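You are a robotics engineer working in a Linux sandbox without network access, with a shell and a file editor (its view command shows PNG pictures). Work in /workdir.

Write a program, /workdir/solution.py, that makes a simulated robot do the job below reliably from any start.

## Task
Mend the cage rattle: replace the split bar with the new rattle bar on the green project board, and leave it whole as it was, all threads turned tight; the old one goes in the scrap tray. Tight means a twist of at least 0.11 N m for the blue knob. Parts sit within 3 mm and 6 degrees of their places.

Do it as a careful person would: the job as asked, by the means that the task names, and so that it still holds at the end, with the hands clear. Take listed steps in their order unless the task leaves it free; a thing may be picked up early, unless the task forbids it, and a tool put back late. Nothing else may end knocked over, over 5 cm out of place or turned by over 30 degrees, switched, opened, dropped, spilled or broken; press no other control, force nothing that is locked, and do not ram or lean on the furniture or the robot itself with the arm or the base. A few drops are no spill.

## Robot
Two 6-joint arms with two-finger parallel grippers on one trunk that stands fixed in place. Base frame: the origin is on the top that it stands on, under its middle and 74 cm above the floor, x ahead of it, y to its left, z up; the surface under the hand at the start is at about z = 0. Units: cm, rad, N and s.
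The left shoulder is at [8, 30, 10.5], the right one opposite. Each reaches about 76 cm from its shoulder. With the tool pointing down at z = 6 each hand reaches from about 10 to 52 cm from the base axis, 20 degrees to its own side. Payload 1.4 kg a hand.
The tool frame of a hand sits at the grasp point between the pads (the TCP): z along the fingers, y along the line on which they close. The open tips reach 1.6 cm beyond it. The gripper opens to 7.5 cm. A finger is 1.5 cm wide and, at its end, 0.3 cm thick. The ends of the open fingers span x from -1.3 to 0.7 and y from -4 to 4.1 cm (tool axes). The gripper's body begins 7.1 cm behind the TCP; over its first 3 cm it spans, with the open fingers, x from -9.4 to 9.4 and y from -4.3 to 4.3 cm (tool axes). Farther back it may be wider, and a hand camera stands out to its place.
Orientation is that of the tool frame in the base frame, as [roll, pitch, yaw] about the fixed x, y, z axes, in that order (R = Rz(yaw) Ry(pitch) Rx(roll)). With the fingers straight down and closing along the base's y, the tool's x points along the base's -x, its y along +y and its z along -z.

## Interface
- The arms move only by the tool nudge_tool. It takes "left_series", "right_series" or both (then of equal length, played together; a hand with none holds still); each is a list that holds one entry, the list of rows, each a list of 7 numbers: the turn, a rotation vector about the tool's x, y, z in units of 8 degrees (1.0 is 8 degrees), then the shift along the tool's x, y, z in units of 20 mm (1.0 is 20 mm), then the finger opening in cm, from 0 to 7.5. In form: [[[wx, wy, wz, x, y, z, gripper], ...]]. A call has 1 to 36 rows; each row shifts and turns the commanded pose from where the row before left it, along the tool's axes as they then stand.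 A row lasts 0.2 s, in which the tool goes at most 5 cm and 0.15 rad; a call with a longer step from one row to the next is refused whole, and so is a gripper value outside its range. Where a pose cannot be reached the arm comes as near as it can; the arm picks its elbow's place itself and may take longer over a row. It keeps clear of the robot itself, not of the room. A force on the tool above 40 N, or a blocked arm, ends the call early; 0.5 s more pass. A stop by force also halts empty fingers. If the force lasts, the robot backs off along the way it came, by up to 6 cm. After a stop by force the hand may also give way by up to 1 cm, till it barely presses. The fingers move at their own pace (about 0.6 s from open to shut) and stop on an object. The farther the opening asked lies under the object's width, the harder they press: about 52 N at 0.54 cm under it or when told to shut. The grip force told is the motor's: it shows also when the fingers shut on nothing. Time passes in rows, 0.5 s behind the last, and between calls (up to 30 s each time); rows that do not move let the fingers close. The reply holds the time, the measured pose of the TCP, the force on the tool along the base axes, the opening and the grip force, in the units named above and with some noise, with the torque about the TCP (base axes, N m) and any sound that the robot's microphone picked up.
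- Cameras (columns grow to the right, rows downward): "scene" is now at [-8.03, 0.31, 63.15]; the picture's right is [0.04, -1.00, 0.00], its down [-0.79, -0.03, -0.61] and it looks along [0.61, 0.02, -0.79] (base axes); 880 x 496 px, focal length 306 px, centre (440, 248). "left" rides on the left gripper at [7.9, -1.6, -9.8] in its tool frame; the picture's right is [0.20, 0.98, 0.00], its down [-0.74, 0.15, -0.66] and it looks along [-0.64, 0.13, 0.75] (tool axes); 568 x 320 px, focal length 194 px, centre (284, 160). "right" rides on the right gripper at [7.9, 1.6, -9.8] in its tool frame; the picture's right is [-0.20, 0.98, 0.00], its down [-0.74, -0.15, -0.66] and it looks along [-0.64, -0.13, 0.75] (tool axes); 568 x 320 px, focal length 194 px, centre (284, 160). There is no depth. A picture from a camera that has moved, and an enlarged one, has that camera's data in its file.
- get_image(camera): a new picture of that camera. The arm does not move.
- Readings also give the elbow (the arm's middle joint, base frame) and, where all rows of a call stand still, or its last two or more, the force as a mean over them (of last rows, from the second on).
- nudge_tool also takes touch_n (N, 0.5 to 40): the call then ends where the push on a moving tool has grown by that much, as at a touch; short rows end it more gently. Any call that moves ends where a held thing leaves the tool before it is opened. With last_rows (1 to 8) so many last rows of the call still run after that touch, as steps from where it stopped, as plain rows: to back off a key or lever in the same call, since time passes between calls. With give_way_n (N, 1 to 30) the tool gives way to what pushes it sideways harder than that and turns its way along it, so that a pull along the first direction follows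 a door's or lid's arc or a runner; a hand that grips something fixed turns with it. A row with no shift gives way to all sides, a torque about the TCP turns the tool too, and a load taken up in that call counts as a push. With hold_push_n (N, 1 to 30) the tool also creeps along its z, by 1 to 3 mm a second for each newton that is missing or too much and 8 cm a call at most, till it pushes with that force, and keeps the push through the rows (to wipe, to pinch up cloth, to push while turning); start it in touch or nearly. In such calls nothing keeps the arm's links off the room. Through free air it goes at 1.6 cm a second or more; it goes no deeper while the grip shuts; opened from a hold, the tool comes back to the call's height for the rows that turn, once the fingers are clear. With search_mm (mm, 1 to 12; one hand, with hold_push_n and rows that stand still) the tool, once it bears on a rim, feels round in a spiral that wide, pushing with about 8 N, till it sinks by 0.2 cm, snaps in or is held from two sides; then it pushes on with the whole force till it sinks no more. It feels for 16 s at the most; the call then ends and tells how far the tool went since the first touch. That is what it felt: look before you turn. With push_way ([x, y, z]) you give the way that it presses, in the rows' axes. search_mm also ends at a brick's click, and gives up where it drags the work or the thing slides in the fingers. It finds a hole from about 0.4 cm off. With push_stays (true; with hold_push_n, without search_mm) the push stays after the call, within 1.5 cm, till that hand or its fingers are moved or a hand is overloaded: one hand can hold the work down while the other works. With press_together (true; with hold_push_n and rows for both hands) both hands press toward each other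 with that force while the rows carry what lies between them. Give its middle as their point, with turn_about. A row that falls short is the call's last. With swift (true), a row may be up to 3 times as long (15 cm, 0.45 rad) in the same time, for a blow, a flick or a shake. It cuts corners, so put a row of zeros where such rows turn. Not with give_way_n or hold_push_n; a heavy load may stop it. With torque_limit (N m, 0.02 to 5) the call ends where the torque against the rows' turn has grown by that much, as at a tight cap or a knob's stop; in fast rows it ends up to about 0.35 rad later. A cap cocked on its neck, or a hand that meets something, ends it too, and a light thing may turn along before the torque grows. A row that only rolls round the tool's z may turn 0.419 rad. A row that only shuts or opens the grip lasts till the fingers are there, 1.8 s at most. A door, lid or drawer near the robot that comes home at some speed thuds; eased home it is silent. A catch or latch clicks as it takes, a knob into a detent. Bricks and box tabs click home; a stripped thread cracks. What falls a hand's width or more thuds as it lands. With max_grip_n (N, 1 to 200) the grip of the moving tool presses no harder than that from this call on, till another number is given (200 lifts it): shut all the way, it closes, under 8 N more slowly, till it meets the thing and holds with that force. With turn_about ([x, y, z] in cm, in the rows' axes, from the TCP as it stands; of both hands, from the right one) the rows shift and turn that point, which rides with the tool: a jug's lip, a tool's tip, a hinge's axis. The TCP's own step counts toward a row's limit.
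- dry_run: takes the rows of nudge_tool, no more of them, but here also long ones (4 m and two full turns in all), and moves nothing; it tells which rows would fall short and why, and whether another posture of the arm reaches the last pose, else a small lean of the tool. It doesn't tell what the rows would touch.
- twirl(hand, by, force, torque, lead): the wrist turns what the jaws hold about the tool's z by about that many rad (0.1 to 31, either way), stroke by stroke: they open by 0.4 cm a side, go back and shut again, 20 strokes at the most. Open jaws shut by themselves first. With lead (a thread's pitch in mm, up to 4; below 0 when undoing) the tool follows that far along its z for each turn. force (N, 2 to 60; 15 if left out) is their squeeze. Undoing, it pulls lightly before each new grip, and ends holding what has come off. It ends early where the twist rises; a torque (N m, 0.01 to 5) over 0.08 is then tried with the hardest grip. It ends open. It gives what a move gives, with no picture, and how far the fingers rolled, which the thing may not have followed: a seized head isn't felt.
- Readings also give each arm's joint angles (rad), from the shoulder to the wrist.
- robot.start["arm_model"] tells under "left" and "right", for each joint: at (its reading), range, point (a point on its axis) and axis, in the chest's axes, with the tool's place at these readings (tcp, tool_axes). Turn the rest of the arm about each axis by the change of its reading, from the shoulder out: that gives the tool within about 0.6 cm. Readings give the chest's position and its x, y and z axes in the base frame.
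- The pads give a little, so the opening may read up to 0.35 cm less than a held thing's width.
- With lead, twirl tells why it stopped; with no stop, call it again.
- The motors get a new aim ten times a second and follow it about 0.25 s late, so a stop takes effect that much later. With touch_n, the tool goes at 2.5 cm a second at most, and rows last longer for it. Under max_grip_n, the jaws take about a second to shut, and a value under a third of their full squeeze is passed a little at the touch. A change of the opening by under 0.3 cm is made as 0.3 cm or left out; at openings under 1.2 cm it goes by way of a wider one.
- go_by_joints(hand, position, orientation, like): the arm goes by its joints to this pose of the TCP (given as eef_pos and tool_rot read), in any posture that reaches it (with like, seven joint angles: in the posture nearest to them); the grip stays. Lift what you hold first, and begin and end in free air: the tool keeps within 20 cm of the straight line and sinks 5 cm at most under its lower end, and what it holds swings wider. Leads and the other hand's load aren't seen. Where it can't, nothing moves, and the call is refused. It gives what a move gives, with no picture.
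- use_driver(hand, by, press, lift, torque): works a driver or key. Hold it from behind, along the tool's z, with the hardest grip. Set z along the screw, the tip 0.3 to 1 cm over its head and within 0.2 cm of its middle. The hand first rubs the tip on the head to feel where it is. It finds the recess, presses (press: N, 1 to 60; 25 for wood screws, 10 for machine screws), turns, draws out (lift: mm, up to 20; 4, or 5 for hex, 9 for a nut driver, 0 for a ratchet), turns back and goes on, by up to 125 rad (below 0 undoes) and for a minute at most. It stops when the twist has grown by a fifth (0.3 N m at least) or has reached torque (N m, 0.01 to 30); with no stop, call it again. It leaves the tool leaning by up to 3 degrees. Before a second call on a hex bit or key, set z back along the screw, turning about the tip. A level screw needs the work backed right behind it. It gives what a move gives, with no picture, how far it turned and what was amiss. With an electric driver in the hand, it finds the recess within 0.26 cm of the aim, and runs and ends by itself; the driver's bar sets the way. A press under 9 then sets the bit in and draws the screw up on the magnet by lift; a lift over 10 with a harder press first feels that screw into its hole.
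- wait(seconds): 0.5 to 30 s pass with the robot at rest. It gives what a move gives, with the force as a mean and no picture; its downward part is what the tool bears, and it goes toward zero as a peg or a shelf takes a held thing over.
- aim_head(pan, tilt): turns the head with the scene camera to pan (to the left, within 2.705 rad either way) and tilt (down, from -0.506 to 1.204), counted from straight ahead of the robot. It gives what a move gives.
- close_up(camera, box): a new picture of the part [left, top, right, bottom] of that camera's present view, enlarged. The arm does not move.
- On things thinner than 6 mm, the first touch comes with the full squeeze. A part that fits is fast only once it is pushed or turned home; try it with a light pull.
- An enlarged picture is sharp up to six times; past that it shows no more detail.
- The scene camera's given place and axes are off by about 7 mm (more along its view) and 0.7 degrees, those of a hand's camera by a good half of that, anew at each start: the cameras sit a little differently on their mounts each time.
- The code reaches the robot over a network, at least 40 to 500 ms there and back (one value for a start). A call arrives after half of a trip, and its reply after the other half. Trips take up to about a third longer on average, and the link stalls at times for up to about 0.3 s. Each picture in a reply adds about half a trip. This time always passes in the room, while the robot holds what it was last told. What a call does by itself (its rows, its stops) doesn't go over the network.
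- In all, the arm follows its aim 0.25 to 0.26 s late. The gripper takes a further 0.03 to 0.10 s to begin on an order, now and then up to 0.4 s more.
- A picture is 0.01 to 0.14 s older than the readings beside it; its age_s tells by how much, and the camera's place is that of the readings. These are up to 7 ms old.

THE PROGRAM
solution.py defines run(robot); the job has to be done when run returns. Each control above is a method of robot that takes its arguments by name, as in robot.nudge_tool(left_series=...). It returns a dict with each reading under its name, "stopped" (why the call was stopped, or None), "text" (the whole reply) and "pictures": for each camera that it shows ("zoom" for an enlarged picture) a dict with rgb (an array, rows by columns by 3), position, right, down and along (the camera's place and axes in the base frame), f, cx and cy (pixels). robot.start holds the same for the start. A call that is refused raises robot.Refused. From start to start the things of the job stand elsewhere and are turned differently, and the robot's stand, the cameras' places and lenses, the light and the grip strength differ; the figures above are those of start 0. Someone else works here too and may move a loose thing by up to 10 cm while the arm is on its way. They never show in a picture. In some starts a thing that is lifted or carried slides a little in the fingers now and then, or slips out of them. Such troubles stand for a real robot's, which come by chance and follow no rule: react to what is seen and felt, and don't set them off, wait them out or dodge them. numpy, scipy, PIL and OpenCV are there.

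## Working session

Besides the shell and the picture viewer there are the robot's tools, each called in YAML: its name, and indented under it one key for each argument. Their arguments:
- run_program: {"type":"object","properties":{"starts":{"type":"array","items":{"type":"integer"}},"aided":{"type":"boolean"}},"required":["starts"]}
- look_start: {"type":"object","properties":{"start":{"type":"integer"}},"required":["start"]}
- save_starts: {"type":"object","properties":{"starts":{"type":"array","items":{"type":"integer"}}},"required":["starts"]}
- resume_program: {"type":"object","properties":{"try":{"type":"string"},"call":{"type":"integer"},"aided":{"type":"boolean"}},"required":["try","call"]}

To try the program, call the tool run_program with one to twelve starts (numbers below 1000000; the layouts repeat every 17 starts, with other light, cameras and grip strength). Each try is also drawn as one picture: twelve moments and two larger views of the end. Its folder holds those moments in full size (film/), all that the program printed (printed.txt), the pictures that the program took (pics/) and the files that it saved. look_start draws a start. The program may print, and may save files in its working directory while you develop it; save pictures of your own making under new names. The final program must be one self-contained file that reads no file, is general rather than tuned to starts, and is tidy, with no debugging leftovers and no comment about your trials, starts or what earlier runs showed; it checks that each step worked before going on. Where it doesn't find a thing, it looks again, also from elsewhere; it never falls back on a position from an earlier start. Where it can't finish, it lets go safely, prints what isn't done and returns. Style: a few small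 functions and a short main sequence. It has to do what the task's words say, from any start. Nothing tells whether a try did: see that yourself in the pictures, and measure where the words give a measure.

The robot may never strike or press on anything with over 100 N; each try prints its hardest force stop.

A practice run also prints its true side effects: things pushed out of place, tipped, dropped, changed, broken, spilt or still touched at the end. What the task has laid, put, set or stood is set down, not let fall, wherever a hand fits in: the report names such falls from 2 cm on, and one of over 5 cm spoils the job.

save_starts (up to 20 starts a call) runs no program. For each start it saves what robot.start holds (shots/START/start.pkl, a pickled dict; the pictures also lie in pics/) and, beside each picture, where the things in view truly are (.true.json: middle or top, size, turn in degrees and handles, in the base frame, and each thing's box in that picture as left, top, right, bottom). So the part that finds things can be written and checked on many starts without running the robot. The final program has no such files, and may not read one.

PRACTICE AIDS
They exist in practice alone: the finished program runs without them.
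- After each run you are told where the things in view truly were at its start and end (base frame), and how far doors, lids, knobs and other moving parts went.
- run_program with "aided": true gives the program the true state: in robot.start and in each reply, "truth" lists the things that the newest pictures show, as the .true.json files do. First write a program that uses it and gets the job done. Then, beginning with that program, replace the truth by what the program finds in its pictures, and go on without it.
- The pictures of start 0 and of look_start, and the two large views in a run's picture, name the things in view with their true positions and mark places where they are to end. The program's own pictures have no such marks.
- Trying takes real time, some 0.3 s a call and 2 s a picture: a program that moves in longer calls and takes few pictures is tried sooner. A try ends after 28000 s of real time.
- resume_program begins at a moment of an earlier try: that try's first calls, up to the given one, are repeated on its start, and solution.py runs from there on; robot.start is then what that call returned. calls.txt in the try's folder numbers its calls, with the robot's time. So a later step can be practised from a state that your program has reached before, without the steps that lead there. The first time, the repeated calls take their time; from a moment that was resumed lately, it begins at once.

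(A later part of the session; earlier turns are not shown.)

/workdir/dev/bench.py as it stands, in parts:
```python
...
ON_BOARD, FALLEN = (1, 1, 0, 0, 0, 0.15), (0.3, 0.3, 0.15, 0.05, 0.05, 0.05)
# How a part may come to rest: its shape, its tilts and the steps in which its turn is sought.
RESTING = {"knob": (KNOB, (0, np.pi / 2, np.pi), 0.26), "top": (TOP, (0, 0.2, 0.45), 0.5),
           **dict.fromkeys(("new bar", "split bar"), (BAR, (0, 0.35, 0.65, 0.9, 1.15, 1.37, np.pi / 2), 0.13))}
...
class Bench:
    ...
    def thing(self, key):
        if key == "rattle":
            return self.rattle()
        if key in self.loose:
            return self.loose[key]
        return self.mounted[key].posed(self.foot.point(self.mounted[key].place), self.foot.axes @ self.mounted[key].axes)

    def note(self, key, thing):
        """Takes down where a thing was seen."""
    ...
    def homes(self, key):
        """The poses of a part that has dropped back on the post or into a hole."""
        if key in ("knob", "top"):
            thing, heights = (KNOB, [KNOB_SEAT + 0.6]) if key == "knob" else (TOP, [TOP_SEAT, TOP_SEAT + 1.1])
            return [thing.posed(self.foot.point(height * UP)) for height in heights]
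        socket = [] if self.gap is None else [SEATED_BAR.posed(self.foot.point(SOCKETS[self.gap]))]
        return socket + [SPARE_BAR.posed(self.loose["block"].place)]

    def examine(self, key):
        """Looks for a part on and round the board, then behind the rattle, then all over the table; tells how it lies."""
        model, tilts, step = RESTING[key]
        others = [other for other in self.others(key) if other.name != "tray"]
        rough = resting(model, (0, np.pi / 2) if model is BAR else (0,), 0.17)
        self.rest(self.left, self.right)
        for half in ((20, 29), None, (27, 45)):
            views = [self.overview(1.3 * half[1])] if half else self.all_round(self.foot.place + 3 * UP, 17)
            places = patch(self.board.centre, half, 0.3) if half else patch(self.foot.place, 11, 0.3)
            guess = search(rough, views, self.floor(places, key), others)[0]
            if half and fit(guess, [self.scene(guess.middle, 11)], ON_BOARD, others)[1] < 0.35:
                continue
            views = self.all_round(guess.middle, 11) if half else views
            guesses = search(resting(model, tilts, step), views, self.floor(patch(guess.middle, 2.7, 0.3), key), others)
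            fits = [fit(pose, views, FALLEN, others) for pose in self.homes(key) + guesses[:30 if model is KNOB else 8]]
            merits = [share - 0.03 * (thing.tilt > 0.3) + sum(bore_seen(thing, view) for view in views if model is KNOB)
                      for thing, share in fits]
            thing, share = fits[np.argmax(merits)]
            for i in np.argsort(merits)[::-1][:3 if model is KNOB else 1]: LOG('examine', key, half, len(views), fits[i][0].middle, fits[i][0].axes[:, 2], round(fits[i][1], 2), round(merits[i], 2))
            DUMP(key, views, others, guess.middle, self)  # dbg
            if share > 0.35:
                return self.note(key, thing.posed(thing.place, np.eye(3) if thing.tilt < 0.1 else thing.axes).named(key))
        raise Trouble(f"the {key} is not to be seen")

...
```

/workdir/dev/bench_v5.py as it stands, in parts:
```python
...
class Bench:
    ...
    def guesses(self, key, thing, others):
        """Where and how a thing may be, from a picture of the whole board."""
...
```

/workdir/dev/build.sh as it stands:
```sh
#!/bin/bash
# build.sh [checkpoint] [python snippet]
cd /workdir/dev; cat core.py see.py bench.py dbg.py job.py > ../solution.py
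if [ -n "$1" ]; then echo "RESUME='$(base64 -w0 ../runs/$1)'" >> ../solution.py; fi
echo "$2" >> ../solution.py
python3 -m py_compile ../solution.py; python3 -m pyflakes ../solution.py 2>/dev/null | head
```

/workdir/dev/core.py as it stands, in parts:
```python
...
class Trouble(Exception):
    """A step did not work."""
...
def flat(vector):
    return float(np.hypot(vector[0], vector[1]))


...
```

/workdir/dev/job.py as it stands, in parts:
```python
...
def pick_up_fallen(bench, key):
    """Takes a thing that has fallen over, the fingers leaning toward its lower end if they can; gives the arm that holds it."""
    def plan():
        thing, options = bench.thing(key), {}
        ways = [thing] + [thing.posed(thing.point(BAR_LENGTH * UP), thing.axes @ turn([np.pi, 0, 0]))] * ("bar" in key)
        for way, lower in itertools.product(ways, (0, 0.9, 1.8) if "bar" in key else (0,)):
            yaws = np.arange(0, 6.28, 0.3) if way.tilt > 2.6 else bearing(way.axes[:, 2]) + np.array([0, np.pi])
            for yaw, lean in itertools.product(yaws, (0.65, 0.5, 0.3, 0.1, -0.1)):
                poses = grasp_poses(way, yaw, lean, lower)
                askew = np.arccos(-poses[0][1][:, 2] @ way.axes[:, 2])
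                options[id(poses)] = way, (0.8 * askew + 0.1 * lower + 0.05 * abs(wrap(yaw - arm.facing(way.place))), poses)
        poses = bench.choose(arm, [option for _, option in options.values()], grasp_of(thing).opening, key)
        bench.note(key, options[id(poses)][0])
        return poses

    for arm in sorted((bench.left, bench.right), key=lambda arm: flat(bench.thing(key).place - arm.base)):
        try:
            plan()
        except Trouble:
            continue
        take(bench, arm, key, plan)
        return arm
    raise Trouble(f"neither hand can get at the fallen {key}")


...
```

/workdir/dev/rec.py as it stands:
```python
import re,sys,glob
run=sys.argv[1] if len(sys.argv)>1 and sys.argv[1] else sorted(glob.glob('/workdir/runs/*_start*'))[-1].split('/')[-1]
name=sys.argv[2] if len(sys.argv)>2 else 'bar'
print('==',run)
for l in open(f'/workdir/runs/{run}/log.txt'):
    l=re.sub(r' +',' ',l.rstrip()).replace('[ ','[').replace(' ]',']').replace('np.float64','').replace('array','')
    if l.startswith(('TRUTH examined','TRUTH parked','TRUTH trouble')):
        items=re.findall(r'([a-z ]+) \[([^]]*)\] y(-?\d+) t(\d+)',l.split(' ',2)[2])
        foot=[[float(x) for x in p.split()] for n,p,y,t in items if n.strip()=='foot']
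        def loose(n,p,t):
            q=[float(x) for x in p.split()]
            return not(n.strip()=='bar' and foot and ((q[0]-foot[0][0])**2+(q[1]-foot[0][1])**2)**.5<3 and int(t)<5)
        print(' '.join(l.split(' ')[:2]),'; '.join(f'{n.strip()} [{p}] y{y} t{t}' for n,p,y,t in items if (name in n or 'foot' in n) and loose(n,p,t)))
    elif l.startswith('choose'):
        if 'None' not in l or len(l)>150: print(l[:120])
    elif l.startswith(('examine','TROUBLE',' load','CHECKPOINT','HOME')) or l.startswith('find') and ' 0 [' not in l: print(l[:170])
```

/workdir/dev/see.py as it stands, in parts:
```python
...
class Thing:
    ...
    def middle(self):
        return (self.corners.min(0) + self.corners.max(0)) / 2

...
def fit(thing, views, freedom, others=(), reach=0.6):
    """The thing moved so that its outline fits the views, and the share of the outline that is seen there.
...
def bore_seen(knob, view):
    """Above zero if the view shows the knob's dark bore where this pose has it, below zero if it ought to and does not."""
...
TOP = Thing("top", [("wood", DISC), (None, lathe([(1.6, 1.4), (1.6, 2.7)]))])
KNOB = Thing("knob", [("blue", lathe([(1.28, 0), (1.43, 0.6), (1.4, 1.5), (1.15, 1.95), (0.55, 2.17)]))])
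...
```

```bash
cd /workdir && python3 dev/rec.py "" split | tail -40
```

```text
examine split bar (27, 45) 2 [61.24 -31.9 3.21] [0.36 0.44 0.82] 0.33 0.3
TRUTH examined foot [37.54 1.49 5.7] y91 t0
TROUBLE scrap_split_bar the split bar is not to be seen
TRUTH trouble foot [37.54 1.49 5.7] y91 t0
CHECKPOINT trouble2 316
examine split bar None 3 [39.87 5.77 1.32] [-0.25 0.97 0.01] 0.25 0.22
TRUTH examined foot [37.54 1.49 5.7] y91 t0
examine split bar (27, 45) 2 [61.27 -31.95 3.13] [0.33 0.45 0.83] 0.32 0.29
TRUTH examined foot [37.54 1.49 5.7] y91 t0
TROUBLE scrap_split_bar the split bar is not to be seen
TRUTH trouble foot [37.54 1.49 5.7] y91 t0
CHECKPOINT trouble3 343
examine split bar None 3 [39.36 7.91 3.39] [-0.21 0.75 0.63] 0.28 0.25
TRUTH examined foot [37.54 1.49 5.7] y91 t0
examine split bar (27, 45) 2 [61.46 -31.95 3.13] [0.42 0.43 0.8] 0.34 0.31
TRUTH examined foot [37.54 1.49 5.7] y91 t0
TROUBLE scrap_split_bar the split bar is not to be seen
TRUTH trouble foot [37.54 1.49 5.7] y91 t0
CHECKPOINT trouble4 370
examine split bar None 3 [39.81 6.06 1.99] [-0.27 0.94 0.2] 0.23 0.2
TRUTH examined foot [37.54 1.49 5.7] y91 t0
examine split bar (27, 45) 2 [61.19 -31.92 3.19] [0.36 0.44 0.82] 0.32 0.29
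TRUTH examined foot [37.54 1.49 5.7] y91 t0
TROUBLE scrap_split_bar the split bar is not to be seen
TRUTH trouble foot [37.54 1.49 5.7] y91 t0
CHECKPOINT trouble5 397
examine split bar None 3 [39.77 6.08 1.95] [-0.27 0.94 0.19] 0.25 0.22
TRUTH examined foot [37.54 1.49 5.7] y91 t0
examine split bar (27, 45) 2 [61.41 -31.95 3.14] [0.37 0.44 0.82] 0.34 0.31
TRUTH examined foot [37.54 1.49 5.7] y91 t0
TROUBLE scrap_split_bar the split bar is not to be seen
TRUTH trouble foot [37.54 1.49 5.7] y91 t0
CHECKPOINT trouble6 424
examine split bar None 3 [39.84 6.08 1.97] [-0.27 0.94 0.2] 0.22 0.19
TRUTH examined foot [37.54 1.49 5.7] y91 t0
examine split bar (27, 45) 2 [61.58 -31.97 3.08] [0.44 0.42 0.79] 0.33 0.3
TRUTH examined foot [37.54 1.49 5.7] y91 t0
TROUBLE scrap_split_bar the split bar is not to be seen
TRUTH trouble foot [37.54 1.49 5.7] y91 t0
CHECKPOINT trouble7 451
```

```bash
cd /workdir; sed -i 's/            if share > 0.35:\n                return self.note(key, thing.posed/X/' dev/bench.py; python3 - <<'EOF'
s=open('/workdir/dev/bench.py').read()
old='''            if share > 0.35:
                return self.note(key, thing.posed'''
assert old in s
open('/workdir/dev/bench.py','w').write(s.replace(old,old.replace('0.35','0.45')))
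EOF
dev/build.sh 047_start22/ck_take_top_off.pkl "STOP=1; DROPS=[('split bar',(3,-5.8,0.4),0.3,0,(0,0,0))]"
```

```text
(no output)
```

resume_program:
  try: "047_start22"
  call: 235
  aided: true

```text
start 22: the program ran to its end; ended at 508 s after 96 calls; force stops 0; side effects: none; picture: runs/050_start22/film.png
truly, at the start (base frame, cm): red rattle ring middle [38.5, 2.0, 3.0], turned 90.0 degrees; rattle bar middle [39.3, 4.6, 4.8], turned 90.0 degrees; rattle bar middle [36.3, 3.6, 4.8], turned 90.0 degrees; rattle bar middle [36.3, 0.4, 4.8], turned 90.0 degrees; rattle bar middle [38.5, 15.0, 4.4], turned 90.0 degrees; rattle top middle [38.5, 2.0, 8.7], turned 90.0 degrees; blue knob middle [38.5, 2.0, 11.1], turned 90.0 degrees; rattle scrap top [38.5, -12.5, 1.2], turned 90.0 degrees; scrap tray middle [38.5, -12.5, 1.9], turned 90.0 degrees; pink t-shirt middle [23.9, 50.7, 3.2], its own corners (two of the hem, then the upper outer ends) [[34.1, 53.4, 0.2], [25.2, 54.9, 0.1], [16.6, 57.9, 0.3], [27.7, 41.4, 0.1]], the middle of its top edge [14.3, 47.3, 0.9], 23% lying open; rattle foot middle [38.5, 2.0, 5.7], turned 90.0 degrees; green project board middle [38.5, 2.0, 1.2], turned 90.0 degrees
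truly, at the end (base frame, cm): red rattle ring middle [38.7, 2.0, 3.0], turned 91.0 degrees; yellow rattle ring middle [38.7, 2.0, 4.5], turned 91.0 degrees; rattle bar middle [39.5, 4.6, 4.8], turned 88.0 degrees; rattle bar middle [36.5, 3.6, 4.8], turned 92.0 degrees; rattle bar middle [36.6, 0.4, 4.8], turned 90.0 degrees; rattle bar middle [39.6, -0.5, 4.8], turned 92.0 degrees; rattle bar middle [38.6, 15.0, 4.4], turned 90.0 degrees; rattle top middle [30.5, 9.7, 2.1], turned 174.0 degrees; blue knob middle [28.8, 19.4, 1.9], turned 40.0 degrees; split bar middle [38.1, -12.8, 1.7], turned -62.0 degrees; rattle scrap top [38.6, -12.5, 1.2], turned 90.0 degrees; scrap tray middle [38.6, -12.5, 1.9], turned 90.0 degrees; pink t-shirt middle [23.9, 50.7, 3.2], its own corners (two of the hem, then the upper outer ends) [[34.1, 53.4, 0.2], [25.2, 54.9, 0.1], [16.6, 57.9, 0.3], [27.7, 41.4, 0.1]], the middle of its top edge [14.3, 47.3, 0.9], 23% lying open; rattle foot middle [38.7, 2.0, 5.7], turned 91.0 degrees; green project board middle [38.6, 2.0, 1.2], turned 90.0 degrees
While trying to lay the split bar in the scrap tray: debug drop.
The rattle is mended, its knob is tight and the split bar lies in the scrap tray.
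```

```bash
cd /workdir && python3 dev/rec.py "" split | head -24
```

```text
== 050_start22
choose right split bar (0.66, 0.61, (0.12)) [(([40.17, 1.2 , 11.5]), 86, (0.6)), (([40.17, 1.2 , 8.]), 86, (0.6))]
TROUBLE scrap_split_bar debug drop
TRUTH trouble split bar [40.44 -5.41 2.6] y56 t67; foot [37.54 1.49 5.7] y91 t0
CHECKPOINT trouble0 260
examine split bar (20, 29) 3 [40.5 -5.35 2.6] [0.04 -0.92 0.39] 0.91 0.88
TRUTH examined split bar [40.44 -5.41 2.6] y56 t67; foot [37.54 1.49 5.7] y91 t0
choose right split bar (0.14, 0.63, (0.46)) [(([40.64, -8.71, 8.31]), -267, (0.65)), (([40.64, -8.71, 4.81]), -267, (0.6
choose right split bar (0.14, 0.63, (0.46)) [(([40.64, -8.71, 8.31]), -267, (0.65)), (([40.64, -8.71, 4.81]), -267, (0.6
choose right None (3.76, 0.4, (1.59)) [(([27.65, -5.17, 9.74]), -65, (0.52)), (([27.65, -5.17, 8.24]), -65, (0.52)), (([
TRUTH parked split bar [26.54 -5.01 4.4] y-80 t0; foot [37.54 1.49 5.7] y91 t0
choose right split bar (3.97, 0.71, (0.0)) [(([26.31, -5.33, 11.04]), 51, (0.75)), (([26.31, -5.33, 7.54]), 51, (0.75))]
 load split bar [26.67 -4.89 2.96] d [0.04 0.09 -0.11] axis [1.55 -1.3] share 0.73
choose right tray (5.2, 0.28, (0.1)) [(([37.24, -13.12, 10.06]), 29, (0.1)), (([37.24, -13.12, 7.06]), 29, (0.1)), (([37
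find split bar 1 [33.8 -15.02 1.7] yaw 28.1 [0.88 0.47 0.] 0.89
CHECKPOINT scrap_split_bar 331
```

```bash
cd /workdir; grep CHECK runs/047_start21/log.txt | tr '\n' ' '; dev/build.sh 047_start21/ck_take_knob_off.pkl "STOP=1; DROPS=[('top',(-2.5,2.5,10.8),0,0,(-3,3,0))]"
```

```text
CHECKPOINT survey 17 CHECKPOINT take_knob_off 214 CHECKPOINT take_top_off 243 CHECKPOINT scrap_split_bar 275 CHECKPOINT fit_new_bar 313 CHECKPOINT put_top_back 384 CHECKPOINT put_knob_back 656 CHECKPOINT finish 661 
```

resume_program:
  try: "047_start21"
  call: 214
  aided: true

```text
start 21: the program ran to its end; ended at 429 s after 46 calls; force stops 0; side effects: none; picture: runs/051_start21/film.png
truly, at the start (base frame, cm): rattle bar middle [31.3, -1.4, 4.8], turned 90.0 degrees; rattle bar middle [31.3, -4.6, 4.8], turned 90.0 degrees; rattle bar middle [33.5, 10.0, 4.4], turned 90.0 degrees; rattle top middle [33.5, -3.0, 8.7], turned 90.0 degrees; blue knob middle [33.5, -3.0, 11.1], turned 90.0 degrees; rattle scrap top [33.5, -17.5, 1.2], turned 90.0 degrees; scrap tray middle [33.5, -17.5, 1.9], turned 90.0 degrees; pink t-shirt middle [18.9, 45.7, 3.2], its own corners (two of the hem, then the upper outer ends) [[29.1, 48.4, 0.2], [20.2, 49.9, 0.1], [11.6, 52.9, 0.3], [22.7, 36.4, 0.1]], the middle of its top edge [9.3, 42.3, 0.9], 23% lying open; rattle foot middle [33.5, -3.0, 5.7], turned 90.0 degrees; green project board middle [33.5, -3.0, 1.2], turned 90.0 degrees
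truly, at the end (base frame, cm): red rattle ring middle [33.7, -3.0, 3.0], turned 91.0 degrees; yellow rattle ring middle [33.7, -3.0, 4.5], turned 91.0 degrees; rattle bar middle [34.5, -0.5, 4.8], turned 88.0 degrees; rattle bar middle [31.5, -1.5, 4.8], turned 90.0 degrees; rattle bar middle [31.5, -4.6, 4.8], turned 91.0 degrees; rattle bar middle [34.6, -5.6, 4.8], turned 92.0 degrees; rattle bar middle [33.6, 10.0, 4.4], turned 90.0 degrees; rattle top middle [26.5, 5.4, 2.1], turned -17.0 degrees; blue knob middle [23.6, 14.8, 1.9], turned 14.0 degrees; split bar middle [36.4, -3.0, 4.8], turned 89.0 degrees; rattle scrap top [33.7, -17.5, 1.2], turned 90.0 degrees; scrap tray middle [33.7, -17.5, 1.9], turned 90.0 degrees; pink t-shirt middle [18.9, 45.7, 3.2], its own corners (two of the hem, then the upper outer ends) [[29.1, 48.4, 0.2], [20.2, 49.9, 0.1], [11.6, 52.9, 0.3], [22.7, 36.4, 0.1]], the middle of its top edge [9.3, 42.3, 0.9], 23% lying open; rattle foot middle [33.7, -3.1, 5.7], turned 91.0 degrees; green project board middle [33.7, -3.0, 1.2], turned 90.0 degrees
While trying to take the top off: debug drop.
The rattle is mended, its knob is tight and the split bar lies in the scrap tray.
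```

```bash
cd /workdir && python3 dev/rec.py "" top | head -24
```

```text
== 051_start21
choose left top (0.54, 0.34, (0.03)) [(([34.27, -2.14, 14.05]), -66, (0.3)), (([34.27, -2.14, 10.55]), -66, (0.3))]
TROUBLE take_top_off debug drop
TRUTH trouble top [27.16 5.97 2.] y-17 t180; foot [34.36 -2.43 5.6] y91 t0
CHECKPOINT trouble0 237
examine top None 3 [27.19 5.95 3.39] [0.01 0. 1.] 0.95 0.95
TRUTH examined top [27.16 5.97 2.1] y-17 t180; foot [34.36 -2.53 5.7] y91 t0
CHECKPOINT take_top_off 260
```

```bash
cd /workdir/dev && python3 - <<'EOF'
def sub(path,old,new):
    s=open(path).read(); assert s.count(old)==1,(path,old[:50],s.count(old)); open(path,'w').write(s.replace(old,new))
sub('bench.py','"top": (TOP, (0, 0.2, 0.45), 0.5)','"top": (TOP, (0, 0.2, 0.45, np.pi), 0.5)')
sub('bench.py','''            fits = [fit(pose, views, FALLEN, others) for pose in self.homes(key) + guesses[:30 if model is KNOB else 8]]
            merits = [share - 0.03 * (thing.tilt > 0.3) + sum(bore_seen(thing, view) for view in views if model is KNOB)
                      for thing, share in fits]
''','''            guesses = self.homes(key) + guesses[:30 if model is KNOB else 8]
            fits = [fit(guess, views, FALLEN, others) for guess in guesses]
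            merits = [share - 0.03 * (thing.tilt > 0.3) - 0.08 * abs(thing.middle[2] - guess.middle[2])
                      + sum(bore_seen(thing, view) for view in views if model is KNOB)
                      for guess, (thing, share) in zip(guesses, fits)]
''')
sub('job.py','''    for arm in sorted((bench.left, bench.right), key=lambda arm: flat(bench.thing(key).place - arm.base)):
''','''    if key == "top" and bench.thing(key).tilt > 2:
        raise Trouble("the top lies upside down and is too wide for the fingers")
    for arm in sorted((bench.left, bench.right), key=lambda arm: flat(bench.thing(key).place - arm.base)):
''')
EOF
cd /workdir; dev/build.sh 047_start21/ck_take_knob_off.pkl "STOP=1; DROPS=[('top',(-5.1,4.9,2.5),0,0,(0,0,0)),('top',(-8,15.5,4),0,0,(0,0,0)),('top',(-3,9.5,4),0,0,(0,0,0))]"
```

```text
(no output)
```

resume_program:
  try: "047_start21"
  call: 214
  aided: true

```text
start 21: the program ran to its end; ended at 584 s after 142 calls; force stops 0; side effects: none; picture: runs/052_start21/film.png
truly, at the start (base frame, cm): rattle bar middle [31.3, -1.4, 4.8], turned 90.0 degrees; rattle bar middle [31.3, -4.6, 4.8], turned 90.0 degrees; rattle bar middle [33.5, 10.0, 4.4], turned 90.0 degrees; rattle top middle [33.5, -3.0, 8.7], turned 90.0 degrees; blue knob middle [33.5, -3.0, 11.1], turned 90.0 degrees; rattle scrap top [33.5, -17.5, 1.2], turned 90.0 degrees; scrap tray middle [33.5, -17.5, 1.9], turned 90.0 degrees; pink t-shirt middle [18.9, 45.7, 3.2], its own corners (two of the hem, then the upper outer ends) [[29.1, 48.4, 0.2], [20.2, 49.9, 0.1], [11.6, 52.9, 0.3], [22.7, 36.4, 0.1]], the middle of its top edge [9.3, 42.3, 0.9], 23% lying open; rattle foot middle [33.5, -3.0, 5.7], turned 90.0 degrees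; green project board middle [33.5, -3.0, 1.2], turned 90.0 degrees
truly, at the end (base frame, cm): red rattle ring middle [33.7, -3.0, 3.0], turned 91.0 degrees; yellow rattle ring middle [33.7, -3.0, 4.5], turned 91.0 degrees; rattle bar middle [34.5, -0.5, 4.8], turned 89.0 degrees; rattle bar middle [31.5, -1.5, 4.8], turned 91.0 degrees; rattle bar middle [31.5, -4.6, 4.8], turned 91.0 degrees; rattle bar middle [34.6, -5.6, 4.8], turned 91.0 degrees; rattle bar middle [33.7, 10.0, 4.4], turned 90.0 degrees; rattle top middle [25.2, 4.5, 2.1], turned -75.0 degrees; blue knob middle [23.5, 14.8, 1.9], turned 14.0 degrees; split bar middle [36.4, -3.0, 4.8], turned 89.0 degrees; rattle scrap top [33.7, -17.5, 1.2], turned 90.0 degrees; scrap tray middle [33.7, -17.5, 1.9], turned 90.0 degrees; pink t-shirt middle [18.9, 45.7, 3.2], its own corners (two of the hem, then the upper outer ends) [[29.1, 48.4, 0.2], [20.2, 49.9, 0.1], [11.6, 52.9, 0.3], [22.7, 36.4, 0.1]], the middle of its top edge [9.3, 42.3, 0.9], 23% lying open; rattle foot middle [33.7, -3.1, 5.7], turned 91.0 degrees; green project board middle [33.7, -3.0, 1.2], turned 90.0 degrees
While trying to take the top off: debug drop.
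While trying to take the top off: debug drop.
While trying to take the top off: debug drop.
The rattle is mended, its knob is tight and the split bar lies in the scrap tray.
```

```bash
cd /workdir && python3 dev/rec.py "" top | head -34
```

```text
== 052_start21
choose left top (0.54, 0.34, (0.03)) [(([34.27, -2.14, 14.05]), -66, (0.3)), (([34.27, -2.14, 10.55]), -66, (0.3))]
TROUBLE take_top_off debug drop
TRUTH trouble top [29.56 2.57 2.8] y90 t12; foot [34.36 -2.43 5.6] y91 t0
CHECKPOINT trouble0 240
examine top (20, 29) 3 [29.72 2.5 2.69] [-0.11 0.16 0.98] 1.0 1.0
TRUTH examined top [29.56 2.57 2.9] y90 t12; foot [34.36 -2.53 5.7] y91 t0
choose left top (2.07, 0.95, (0.25)) [(([29.25, 3.17, 8.18]), -55, (0.5)), (([29.25, 3.17, 4.68]), -55, (0.5))]
choose left top (2.07, 0.95, (0.25)) [(([29.25, 3.17, 8.18]), -55, (0.5)), (([29.25, 3.17, 4.68]), -55, (0.5))]
choose left None (3.01, 0.73, (1.45)) [(([26.16, 5.83, 5.43]), -50, (0.31)), (([26.16, 5.83, 3.93]), -50, (0.31)), (([26
TROUBLE take_top_off debug drop
TRUTH trouble top [26.36 12.37 3.3] y88 t20; foot [34.36 -2.53 5.7] y91 t0
CHECKPOINT trouble1 278
examine top (20, 29) 3 [26.33 12.59 2.93] [0.21 -0.28 0.94] 1.0 0.95
TRUTH examined top [26.36 12.37 3.3] y88 t20; foot [34.36 -2.53 5.7] y91 t0
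choose left top (0.75, 0.26, (0.22)) [(([26.71, 12.08, 8.67]), -53, (0.1)), (([26.71, 12.08, 5.17]), -53, (0.1))]
choose left top (0.75, 0.26, (0.22)) [(([26.71, 12.08, 8.67]), -53, (0.1)), (([26.71, 12.08, 5.17]), -53, (0.1))]
choose left None (2.51, 0.66, (1.45)) [(([26.22, 5.77, 5.53]), -50, (0.25)), (([26.22, 5.77, 4.03]), -50, (0.25)), (([26
TROUBLE take_top_off debug drop
TRUTH trouble top [30.86 6.67 3.] y88 t14; foot [34.36 -2.53 5.7] y91 t0
CHECKPOINT trouble2 315
examine top (20, 29) 3 [31.02 6.79 2.75] [-0.14 -0.19 0.97] 1.0 0.99
TRUTH examined top [30.86 6.67 3.] y88 t14; foot [34.36 -2.53 5.7] y91 t0
choose left top (1.75, 0.27, (0.13)) [(([30.63, 6.24, 8.36]), 55, (0.3)), (([30.63, 6.24, 4.86]), 55, (0.3))]
choose left top (1.75, 0.27, (0.13)) [(([30.63, 6.24, 8.36]), 55, (0.3)), (([30.63, 6.24, 4.86]), 55, (0.3))]
choose left None (2.49, 0.42, (1.5)) [(([26.36, 5.73, 5.33]), -107, (0.06)), (([26.36, 5.73, 3.83]), -107, (0.06)), (([2
 load top [26.07 5.14 2.31] d [-0.09 -0.03 -0.02] axis [-0.41 -0.58] share 0.87
TRUTH parked top [25.86 5.07 2.1] y-75 t0; foot [34.36 -2.53 5.7] y91 t0
CHECKPOINT take_top_off 356
```

```bash
cd /workdir; dev/build.sh 047_start21/ck_put_top_back.pkl "STOP=1; DROPS=[('knob',(-2.2,2.2,8.4),0,0,(0,0,0)),('knob',(6.3,0,2.5),-0.7,0,(0,0,0)),('knob',(-5.5,0,2.0),0.8,0,(0,0,0))]"
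```

```text
(no output)
```

resume_program:
  try: "047_start21"
  call: 384
  aided: true

```text
start 21: the program ran to its end; ended at 1210 s after 376 calls; force stops 1, the hardest at 58 N; side effects: rattle foot is still touched; picture: runs/053_start21/film.png
truly, at the start (base frame, cm): rattle bar middle [31.3, -1.4, 4.8], turned 90.0 degrees; rattle bar middle [31.3, -4.6, 4.8], turned 90.0 degrees; rattle bar middle [33.5, 10.0, 4.4], turned 90.0 degrees; rattle top middle [33.5, -3.0, 8.7], turned 90.0 degrees; blue knob middle [33.5, -3.0, 11.1], turned 90.0 degrees; rattle scrap top [33.5, -17.5, 1.2], turned 90.0 degrees; scrap tray middle [33.5, -17.5, 1.9], turned 90.0 degrees; pink t-shirt middle [18.9, 45.7, 3.2], its own corners (two of the hem, then the upper outer ends) [[29.1, 48.4, 0.2], [20.2, 49.9, 0.1], [11.6, 52.9, 0.3], [22.7, 36.4, 0.1]], the middle of its top edge [9.3, 42.3, 0.9], 23% lying open; rattle foot middle [33.5, -3.0, 5.7], turned 90.0 degrees; green project board middle [33.5, -3.0, 1.2], turned 90.0 degrees
truly, at the end (base frame, cm): red rattle ring middle [34.5, -3.3, 2.9], turned 84.0 degrees; yellow rattle ring middle [34.5, -3.3, 4.4], turned 84.0 degrees; rattle bar middle [35.7, -0.9, 4.7], turned 80.0 degrees; rattle bar middle [32.6, -1.5, 4.7], turned 79.0 degrees; rattle bar middle [32.2, -4.6, 4.7], turned 79.0 degrees; rattle bar middle [35.1, -6.0, 4.7], turned 81.0 degrees; rattle top middle [34.6, -3.3, 8.6], turned 83.0 degrees; blue knob middle [34.6, -3.3, 11.0], turned 131.0 degrees; split bar middle [33.4, -17.8, 1.6], turned 115.0 degrees; rattle scrap top [33.9, -17.6, 1.1], turned 90.0 degrees; rattle foot middle [34.6, -3.3, 5.6], turned 84.0 degrees; green project board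 middle [33.9, -3.1, 1.2], turned 90.0 degrees; scrap tray middle [33.9, -17.6, 1.8], turned 90.0 degrees
While trying to screw the knob on tight: debug drop.
While trying to screw the knob on tight: the left arm cannot reach that far.
While trying to screw the knob on tight: the left arm was stopped on its way (stopped in row 15 (left hand): the force on the tool passed its limit at 58 N (the readings are from after the stop); the commanded pose is now the measured one).
The rattle is mended, its knob is tight and the split bar lies in the scrap tray.
```

```bash
cd /workdir && python3 dev/rec.py "" knob | head -44
```

```text
== 053_start21
choose left knob (0.6, 0.22, -0.84) [(([34.57, -2.19, 11.96]), -109, (0.3)), (([34.42, -2.18, 11.96]), -79, (0.3)), (([3
choose left knob (4.91, 0.65, (0.0)) [(([24.08, 15.57, 6.26]), -39, (0.3)), (([24.08, 15.57, 2.76]), -39, (0.3))]
TROUBLE put_knob_back debug drop
TRUTH trouble blue knob [32.46 -0.13 9.8] y14 t0; foot [34.56 -2.53 5.6] y91 t0
CHECKPOINT trouble0 399
examine knob (20, 29) 3 [37.69 0.1 2.22] [-0.49 0.87 -0.] 0.22 0.19
examine knob (20, 29) 3 [37.7 0.01 2.22] [-0.97 -0.24 -0.] 0.2 0.17
examine knob (20, 29) 3 [37.57 0.04 2.27] [-1. 0.02 0.] 0.19 0.16
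TRUTH examined blue knob [32.46 -0.13 9.9] y14 t0; foot [34.56 -2.53 5.7] y91 t0
examine knob None 3 [32.41 -0.06 9.84] [0.01 0.01 1.] 0.99 0.99
examine knob None 3 [32.38 -0.05 9.6] [-0.01 0. -1.] 0.81 0.58
examine knob None 3 [32.46 -1.19 9.8] [-0.23 0.97 -0.03] 0.32 0.43
TRUTH examined blue knob [32.46 -0.13 9.9] y14 t0; foot [34.56 -2.53 5.7] y91 t0
choose right None (0.46, 0.5, (0.18)) [(([30.73, -9.17, 7.62]), -35, (0.85)), (([32.02, -7.33, 5.64]), -35, (0.85)), (([
choose left knob (0.6, 0.22, -0.84) [(([34.59, -2.18, 11.96]), -109, (0.3)), (([34.44, -2.17, 11.96]), -79, (0.3)), (([3
choose left knob (0.41, 0.4, (0.0)) [(([32.22, 0.14, 14.22]), -49, (0.3)), (([32.22, 0.14, 10.72]), -49, (0.3))]
TROUBLE put_knob_back the left arm cannot reach that far
TRUTH trouble blue knob [32.46 -0.23 10.9] y19 t1; foot [34.56 -2.53 5.6] y91 t0
CHECKPOINT trouble1 451
TROUBLE put_knob_back the left arm was stopped on its way (stopped in row 15 (left hand): the force on the tool passed its limit at 58 N (the readings are from after the 
TRUTH trouble blue knob [28.06 -1.53 3.2] y24 t44; foot [34.56 -2.53 5.7] y91 t0
CHECKPOINT trouble2 455
choose left None (3.14, 0.77, (1.14)) [(([24.17, 9.64, 4.31]), -48, (0.31)), (([24.17, 9.64, 2.81]), -48, (0.31)), (([24
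 load knob [24.25 9.74 2.1] d [-0. -0.09 -0.11] axis [0.85 -0.65] share 0.82
TRUTH parked blue knob [24.26 9.67 1.9] y20 t2; foot [34.56 -2.53 5.7] y91 t0
examine knob (20, 29) 3 [24.28 9.68 1.88] [0. -0. 1.] 0.98 0.98
examine knob (20, 29) 3 [24.18 9.66 1.74] [-0.97 -0.25 -0.02] 0.82 0.75
examine knob (20, 29) 3 [24.24 9.71 1.74] [-0.88 -0.47 -0.04] 0.8 0.73
TRUTH examined blue knob [24.26 9.67 1.9] y20 t0; foot [34.56 -2.53 5.7] y91 t0
choose right None (0.46, 0.5, (0.18)) [(([30.71, -9.17, 7.62]), -35, (0.85)), (([32.02, -7.33, 5.64]), -35, (0.85)), (([
choose left knob (0.6, 0.21, -0.84) [(([34.6 , -2.18, 11.96]), -109, (0.3)), (([34.45, -2.17, 11.96]), -79, (0.3)), (([3
choose left knob (3.56, 0.76, (0.0)) [(([24.1 , 9.89, 6.25]), -48, (0.3)), (([24.1 , 9.89, 2.75]), -48, (0.3))]
 load knob [34.78 -2.75 12.39] d [-0.04 0.02 0.11] axis [-0.73 1.41] share 0.86
 load knob [34.53 -2.43 11.33] d [0.02 -0. -0.02] axis [0.2 0.85] share 0.85
 load knob [34.53 -2.46 10.58] d [0.02 0.04 0.] axis [0.16 0.71] share 0.86
HOME [0.01 0.02 0.58]
CHECKPOINT put_knob_back 760
```

```bash
cd /workdir && grep -n "TROUBLE" runs/053_start21/log.txt | cut -c1-60; awk '/choose left knob \(0.41/{f=1} f' runs/053_start21/log.txt | grep -v -E "register|nudge|TRUTH" | sed -E 's/ +/ /g' | cut -c1-200 | head -34
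```

```text
28:TROUBLE put_knob_back debug drop
113:TROUBLE put_knob_back the left arm cannot reach that far
123:TROUBLE put_knob_back the left arm was stopped on its wa
choose left knob (0.41, 0.4, np.float64(0.0)) [(array([32.22, 0.14, 14.22]), -49, np.float64(0.3)), (array([32.22, 0.14, 10.72]), -49, np.float64(0.3))]
travel left [32.95 32.06 14.92] [32.22 0.14 14.22] 14.2
l t 695.4 p [32.25 0.09 14.22] yaw -49 z [ 0.2 -0.22] F [-2.1 3.9 -2.6] M [ 0.02 -0.01 0. ] w 4.36 0.0 oF [0.1, -0.3, 21.6]
 refresh knob [32.44 -0.07 8.76] d [ 0.03 -0. 0. ] yaw -0.1 tilt 0.0 share 1.00
l t 697.2 p [32.26 0.18 12.02] yaw -49 z [ 0.19 -0.22] F [ 4.2 -3.1 2.4] M [ 0.06 -0.01 -0.05] w 4.36 0.0 oF [0.9, 0.6, 22.0]
 refresh knob [32.44 -0.08 8.76] d [-0. -0.01 0. ] yaw -0.1 tilt 0.0 share 1.00
l t 698.9 p [32.25 0.05 10.71] yaw -49 z [ 0.19 -0.23] F [ 2.8 -3.4 1.6] M [0.04 0. 0.01] w 4.36 0.0 oF [0.6, 1.1, 21.8]
 refresh knob [32.44 -0.08 8.76] d [0. 0. 0.] yaw -0.1 tilt 0.0 share 1.00
l t 700.9 p [32.26 -0.01 10.77] yaw -49 z [ 0.2 -0.23] F [ 3.5 -3.6 1.9] M [ 0.02 0.02 -0.03] w 2.52 35.0 {'max_grip_n': 40} oF [0.9, 0.4, 21.4]
 slide [0. 0. 1.]
l t 702.2 p [32.27 -0.1 11.31] yaw -49 z [ 0.2 -0.23] F [-2.9 3.4 -1.9] M [ 0. -0.07 0.01] w 2.52 34.3 oF [1.1, 0.8, 22.0]
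 slide [-0.01 0.09 0.46]
l t 703.4 p [32.36 -0.06 11.83] yaw -49 z [ 0.2 -0.24] F [ 0.2 -0.1 -1.1] M [-0.04 -0.02 0.02] w 2.52 34.4 oF [-0.2, 0.3, 20.7]
 slide [-0.1 0.06 -0.06]
travel left [32.36 -0.06 11.83] [41.49 -3.37 4.95] 14.1
TROUBLE put_knob_back the left arm cannot reach that far
CHECKPOINT trouble1 451
 slide [0. 0. 1.]
l t 705.2 p [32.32 -0.06 12.32] yaw -49 z [ 0.2 -0.24] F [-1.7 2.6 -2.4] M [ 0.01 -0.04 0.03] w 2.52 35.0 oF [0.8, 0.6, 21.9]
 slide [ 0.04 -0. 0.51]
l t 706.5 p [32.31 -0.01 12.78] yaw -49 z [ 0.2 -0.24] F [-0.2 0.2 -0.4] M [-0.03 -0.06 -0.05] w 2.52 35.4 oF [0.6, 0.0, 21.8]
 slide [ 0.05 -0.05 0.05]
travel left [32.31 -0.01 12.78] [27.89 -1.34 4.07] 14.6
l t 710.4 p [27.24 -0.96 4.21] yaw -49 z [ 0.56 -0.67] F [1.1 0.9 7.3] M [ 0.97 0.95 -0.18] w 2.52 35.0 stopped in row 15 (left hand): the force on the tool passed its limit at 58 N (the readings are 
TROUBLE put_knob_back the left arm was stopped on its way (stopped in row 15 (left hand): the force on the tool passed its limit at 58 N (the readings are from after the stop); the commanded pose is n
CHECKPOINT trouble2 455
travel left [27.24 -0.96 4.21] [33.01 31.99 15. ] 16.8
l t 717.1 p [32.54 32.14 15.42] yaw 18 z [0.11 0.04] F [ 1.7 -0.5 2.2] M [0.02 0.07 0.02] w 2.52 34.9 ['stops so far: 1, the hardest at 58 N'] oF [-0.4, 0.4, 6.0]
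r t 720.1 p [ 30.23 -10.03 9.21] yaw -36 z [0.44 0.61] F [ 0.3 1.4 -2. ] M [ 0.02 -0.03 -0.06] w 0.0 46.0 ['stops so far: 1, the hardest at 58 N'] oF [0.7, -0.2, 1.9]
travel right [ 30.23 -10.03 9.21] [ 33.01 -32.01 15. ] 9.2
r t 723.6 p [ 32.95 -31.89 14.95] yaw -17 z [ 0.09 -0.03] F [-3. 0.7 -2.7] M [ 0.06 -0.05 -0.03] w 0.0 46.0 ['stops so far: 1, the hardest at 58 N'] oF [0.7, 0.2, 0.9]
find rattle 0 [34.52 -2.5 0.8 ] yaw -0.1 [0. 0. 1.] 0.96
find tray 0 [ 34.28 -16.87 0.8 ] yaw 0.0 [0. 0. 1.] 0.92
find split bar 0 [ 37.13 -15.77 1.7 ] yaw -155.6 [-0.91 -0.41 0. ] 0.91
```

```bash
cd /workdir; dev/build.sh 047_start21/ck_put_top_back.pkl "STOP=1; DROPS=[('knob',(5,5.5,3.5),0.55,0,(0,0,0)),('knob',(-7,5,3.5),0.55,0,(0,0,0))]"
```

```text
(no output)
```

resume_program:
  try: "047_start21"
  call: 384
  aided: true

```text
start 21: the program ran to its end; ended at 1038 s after 270 calls; force stops 0; side effects: none; picture: runs/054_start21/film.png
truly, at the start (base frame, cm): rattle bar middle [31.3, -1.4, 4.8], turned 90.0 degrees; rattle bar middle [31.3, -4.6, 4.8], turned 90.0 degrees; rattle bar middle [33.5, 10.0, 4.4], turned 90.0 degrees; rattle top middle [33.5, -3.0, 8.7], turned 90.0 degrees; blue knob middle [33.5, -3.0, 11.1], turned 90.0 degrees; rattle scrap top [33.5, -17.5, 1.2], turned 90.0 degrees; scrap tray middle [33.5, -17.5, 1.9], turned 90.0 degrees; pink t-shirt middle [18.9, 45.7, 3.2], its own corners (two of the hem, then the upper outer ends) [[29.1, 48.4, 0.2], [20.2, 49.9, 0.1], [11.6, 52.9, 0.3], [22.7, 36.4, 0.1]], the middle of its top edge [9.3, 42.3, 0.9], 23% lying open; rattle foot middle [33.5, -3.0, 5.7], turned 90.0 degrees; green project board middle [33.5, -3.0, 1.2], turned 90.0 degrees
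truly, at the end (base frame, cm): red rattle ring middle [34.0, -3.0, 3.0], turned 91.0 degrees; yellow rattle ring middle [34.0, -3.0, 4.5], turned 91.0 degrees; rattle bar middle [34.8, -0.4, 4.8], turned 85.0 degrees; rattle bar middle [32.0, -1.3, 4.8], turned 86.0 degrees; rattle bar middle [31.8, -4.5, 4.8], turned 89.0 degrees; rattle bar middle [35.0, -5.5, 4.8], turned 87.0 degrees; rattle bar middle [36.7, -3.0, 4.8], turned 108.0 degrees; rattle top middle [34.0, -3.0, 9.6], turned 80.0 degrees; blue knob middle [26.7, 0.2, 1.9], turned 9.0 degrees; split bar middle [33.2, -17.9, 1.7], turned 115.0 degrees; rattle scrap top [33.7, -17.6, 1.2], turned 90.0 degrees; scrap tray middle [33.7, -17.6, 1.9], turned 90.0 degrees; pink t-shirt middle [18.9, 45.7, 3.2], its own corners (two of the hem, then the upper outer ends) [[29.1, 48.4, 0.2], [20.2, 49.9, 0.1], [11.6, 52.9, 0.3], [22.7, 36.4, 0.1]], the middle of its top edge [9.3, 42.3, 0.9], 23% lying open; rattle foot middle [34.0, -3.0, 5.7], turned 91.0 degrees; green project board middle [33.7, -3.1, 1.2], turned 90.0 degrees
While trying to screw the knob on tight: debug drop.
While trying to screw the knob on tight: debug drop.
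While trying to screw the knob on tight: the left hand has no clear way to the knob.
While trying to screw the knob on tight: the left hand has no clear way to the knob.
While trying to screw the knob on tight: the left hand has no clear way to the knob.
While trying to screw the knob on tight: the left hand has no clear way to the knob.
While trying to screw the knob on tight: the left hand has no clear way to the knob.
While trying to screw the knob on tight: the left hand has no clear way to the knob.
Not done: screw the knob on tight.
```

```bash
cd /workdir && python3 dev/rec.py "" knob | grep -v "^choose left knob (0.6" | head -34
```

```text
== 054_start21
choose left knob (4.91, 0.65, (0.0)) [(([24.08, 15.57, 6.26]), -39, (0.3)), (([24.08, 15.57, 2.76]), -39, (0.3))]
TROUBLE put_knob_back debug drop
TRUTH trouble blue knob [39.76 2.67 1.8] y24 t0; foot [34.56 -2.53 5.6] y91 t0
CHECKPOINT trouble0 400
examine knob (20, 29) 3 [39.75 2.64 1.91] [-0.01 -0. 1.] 0.96 0.95
examine knob (20, 29) 3 [39.6 2.61 1.77] [-0.97 -0.25 -0.03] 0.81 0.74
examine knob (20, 29) 3 [39.68 2.66 1.78] [-0.88 -0.47 -0.03] 0.8 0.74
TRUTH examined blue knob [39.76 2.67 1.9] y24 t0; foot [34.56 -2.53 5.7] y91 t0
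choose right None (0.46, 0.5, (0.18)) [(([30.73, -9.17, 7.62]), -35, (0.85)), (([32.03, -7.33, 5.64]), -35, (0.85)), (([
choose left knob (0.57, 0.65, (0.03)) [(([39.6 , 2.87, 6.28]), -56, (0.3)), (([39.6 , 2.87, 2.78]), -56, (0.3))]
TROUBLE put_knob_back debug drop
TRUTH trouble blue knob [27.36 0.77 1.8] y9 t0; foot [34.56 -2.63 5.6] y91 t0
CHECKPOINT trouble1 452
examine knob (20, 29) 3 [27.31 0.89 1.93] [0. -0. 1.] 0.95 0.95
examine knob (20, 29) 3 [27.18 0.85 1.79] [-0.97 -0.23 -0.02] 0.81 0.75
examine knob (20, 29) 3 [27.07 0.87 1.8] [-1. 0.02 -0.01] 0.8 0.74
TRUTH examined blue knob [27.36 0.77 1.9] y9 t0; foot [34.56 -2.63 5.7] y91 t0
choose right None (0.46, 0.48, (0.19)) [(([30.5 , -9.07, 7.62]), -37, (0.85)), (([31.86, -7.28, 5.64]), -37, (0.85)), ((
TROUBLE put_knob_back the left hand has no clear way to the knob
TRUTH trouble blue knob [27.36 0.77 1.8] y9 t0; foot [34.56 -2.53 5.6] y91 t0
CHECKPOINT trouble2 485
examine knob (20, 29) 3 [27.32 0.88 1.93] [0. -0.01 1.] 0.96 0.96
examine knob (20, 29) 3 [27.2 0.85 1.78] [-0.97 -0.24 -0.01] 0.83 0.76
examine knob (20, 29) 3 [27.08 0.87 1.79] [-1. 0.01 -0.01] 0.81 0.74
TRUTH examined blue knob [27.36 0.77 1.9] y9 t0; foot [34.56 -2.53 5.7] y91 t0
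choose right None (0.46, 0.48, (0.19)) [(([30.52, -9.06, 7.62]), -37, (0.85)), (([31.88, -7.26, 5.64]), -37, (0.85)), ((
TROUBLE put_knob_back the left hand has no clear way to the knob
TRUTH trouble blue knob [27.36 0.77 1.8] y9 t0; foot [34.56 -2.53 5.6] y91 t0
CHECKPOINT trouble3 518
examine knob (20, 29) 3 [27.31 0.89 1.93] [0.01 -0. 1.] 0.96 0.96
examine knob (20, 29) 3 [27.19 0.84 1.79] [-0.97 -0.24 -0.02] 0.82 0.75
examine knob (20, 29) 3 [27.21 0.91 1.79] [-0.95 0.3 -0.01] 0.8 0.73
TRUTH examined blue knob [27.36 0.77 1.9] y9 t0; foot [34.56 -2.53 5.7] y91 t0
```

```bash
cd /workdir && grep -n "^TRUTH" runs/054_start21/log.txt | sed -E 's/ +/ /g' | grep -o -E "^[0-9]+:TRUTH [a-z]+|; top \[[^;]*" | paste - - | head -20
```

```text
31:TRUTH trouble	; top [34.56 -2.53 8.6 ] y91 t0
60:TRUTH examined	; top [34.56 -2.53 8.7 ] y91 t0
115:TRUTH trouble	; top [34.56 -2.63 9.5 ] y81 t4
144:TRUTH examined	; top [34.56 -2.63 9.6 ] y81 t4
164:TRUTH trouble	; top [34.56 -2.53 9.5 ] y80 t4
190:TRUTH examined	; top [34.56 -2.53 9.6 ] y80 t4
214:TRUTH trouble	; top [34.56 -2.53 9.5 ] y81 t4
240:TRUTH examined	; top [34.56 -2.53 9.6 ] y81 t4
260:TRUTH trouble	; top [34.56 -2.43 9.5 ] y80 t4
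286:TRUTH examined	; top [34.56 -2.43 9.6 ] y80 t4
306:TRUTH trouble	; top [34.56 -2.43 9.5 ] y80 t4
332:TRUTH examined	; top [34.56 -2.43 9.6 ] y80 t4
360:TRUTH trouble	; top [34.66 -2.43 9.6 ] y80 t4
386:TRUTH examined	; top [34.66 -2.43 9.6 ] y80 t4
406:TRUTH trouble	; top [34.66 -2.33 9.5 ] y80 t4
```

```bash
cd /workdir && sed -n 84,114p runs/054_start21/log.txt | grep -v -E "register|nudge|TRUTH|slide" | sed -E 's/ +/ /g' | cut -c1-190
```

```text
l t 674.0 p [39.56 2.77 4.07] yaw -56 z [ 0.16 -0.25] F [0.4 0.2 1.8] M [ 0.08 -0.01 -0.05] w 4.36 0.1 oF [1.4, 1.6, 21.4]
 refresh knob [39.74 2.64 0.83] d [ 0.01 -0. 0. ] yaw -0.1 tilt 0.0 share 0.98
l t 675.8 p [39.73 3.18 2.89] yaw -56 z [ 0.17 -0.23] F [2.5 4.4 8.7] M [-0.46 0.47 -0.15] w 4.32 0.1 oF [0.3, 2.2, 20.7]
 refresh knob [39.74 2.64 0.83] d [0.01 0.01 0. ] yaw -0.1 tilt 0.0 share 1.00
l t 677.4 p [39.91 3.43 2.75] yaw -56 z [ 0.18 -0.22] F [ 1.3 8.9 10.5] M [-0.69 0.61 -0.24] w 4.32 0.1 oF [0.8, 2.2, 21.5]
l t 678.9 p [39.85 3.44 2.76] yaw -56 z [ 0.18 -0.21] F [ 1.9 11.7 8.9] M [-0.81 0.53 -0.21] w 4.28 0.0 oF [-0.7, 0.8, 23.1]
l t 680.4 p [39.83 3.33 2.77] yaw -56 z [ 0.18 -0.21] F [ 1.2 12.1 8.5] M [-0.87 0.51 -0.27] w 4.28 0.0 oF [-1.0, -0.7, 23.8]
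l t 681.6 p [39.84 3.25 2.77] yaw -56 z [ 0.19 -0.22] F [ 5.8 12.6 11.2] M [-0.93 0.78 -0.26] w 4.25 0.1 oF [-1.2, -0.4, 22.8]
l t 683.3 p [39.44 2.56 2.65] yaw -56 z [ 0.17 -0.24] F [5.1 3.6 8.2] M [-0.37 0.35 -0.18] w 2.52 35.5 {'max_grip_n': 40} oF [-0.7, -0.3, 23.8]
l t 684.7 p [39.45 2.35 2.83] yaw -56 z [ 0.17 -0.25] F [ 1.4 7.3 -0.6] M [-0.36 0.18 -0.15] w 2.52 35.3 oF [-3.2, -3.0, 26.2]
l t 685.9 p [39.4 2.21 3.23] yaw -56 z [ 0.17 -0.25] F [ 2.1 5.7 -1.7] M [-0.2 0.08 -0.06] w 2.52 35.0 oF [-2.2, -2.0, 26.6]
l t 687.2 p [39.27 2.25 3.55] yaw -56 z [ 0.16 -0.25] F [ 1.8 3.8 -3.1] M [-0.11 0.03 -0.05] w 2.52 34.9 oF [-3.4, -1.8, 26.1]
l t 688.4 p [39.17 2.3 3.63] yaw -56 z [ 0.16 -0.25] F [ 5.3 -0.1 -0.4] M [-0.11 0.13 -0.04] w 2.52 35.5 oF [-3.8, -2.3, 26.3]
travel left [39.17 2.3 3.63] [26.69 3.27 5.8 ] 12.0
l t 692.3 p [26.28 2.57 6.07] yaw -55 z [ 0.41 -0.64] F [0.6 0. 2. ] M [ 0.08 0.06 -0.04] w 2.52 35.6 oF [-1.4, -1.4, 24.7]
l t 694.8 p [26.35 2.49 6.12] yaw -55 z [ 0.41 -0.65] F [0.7 0.6 0.5] M [ 0.02 0.04 -0.1 ] w 5.04 0.0 oF [-1.7, -0.1, 25.0]
l t 695.8 p [26.54 2.35 10.32] yaw -55 z [ 0.43 -0.66] F [ 0.3 -0.1 -2.6] M [-0.01 -0.07 -0.06] w 5.04 0.1 oF [-1.0, -0.7, 25.2]
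l t 698.1 p [26.4 2.6 10.23] yaw -55 z [ 0.42 -0.65] F [ 1.2 -0.9 1. ] M [ 0. -0.03 -0.07] w 0.0 0.0 oF [-1.0, -1.2, 24.9]
TROUBLE put_knob_back debug drop
```

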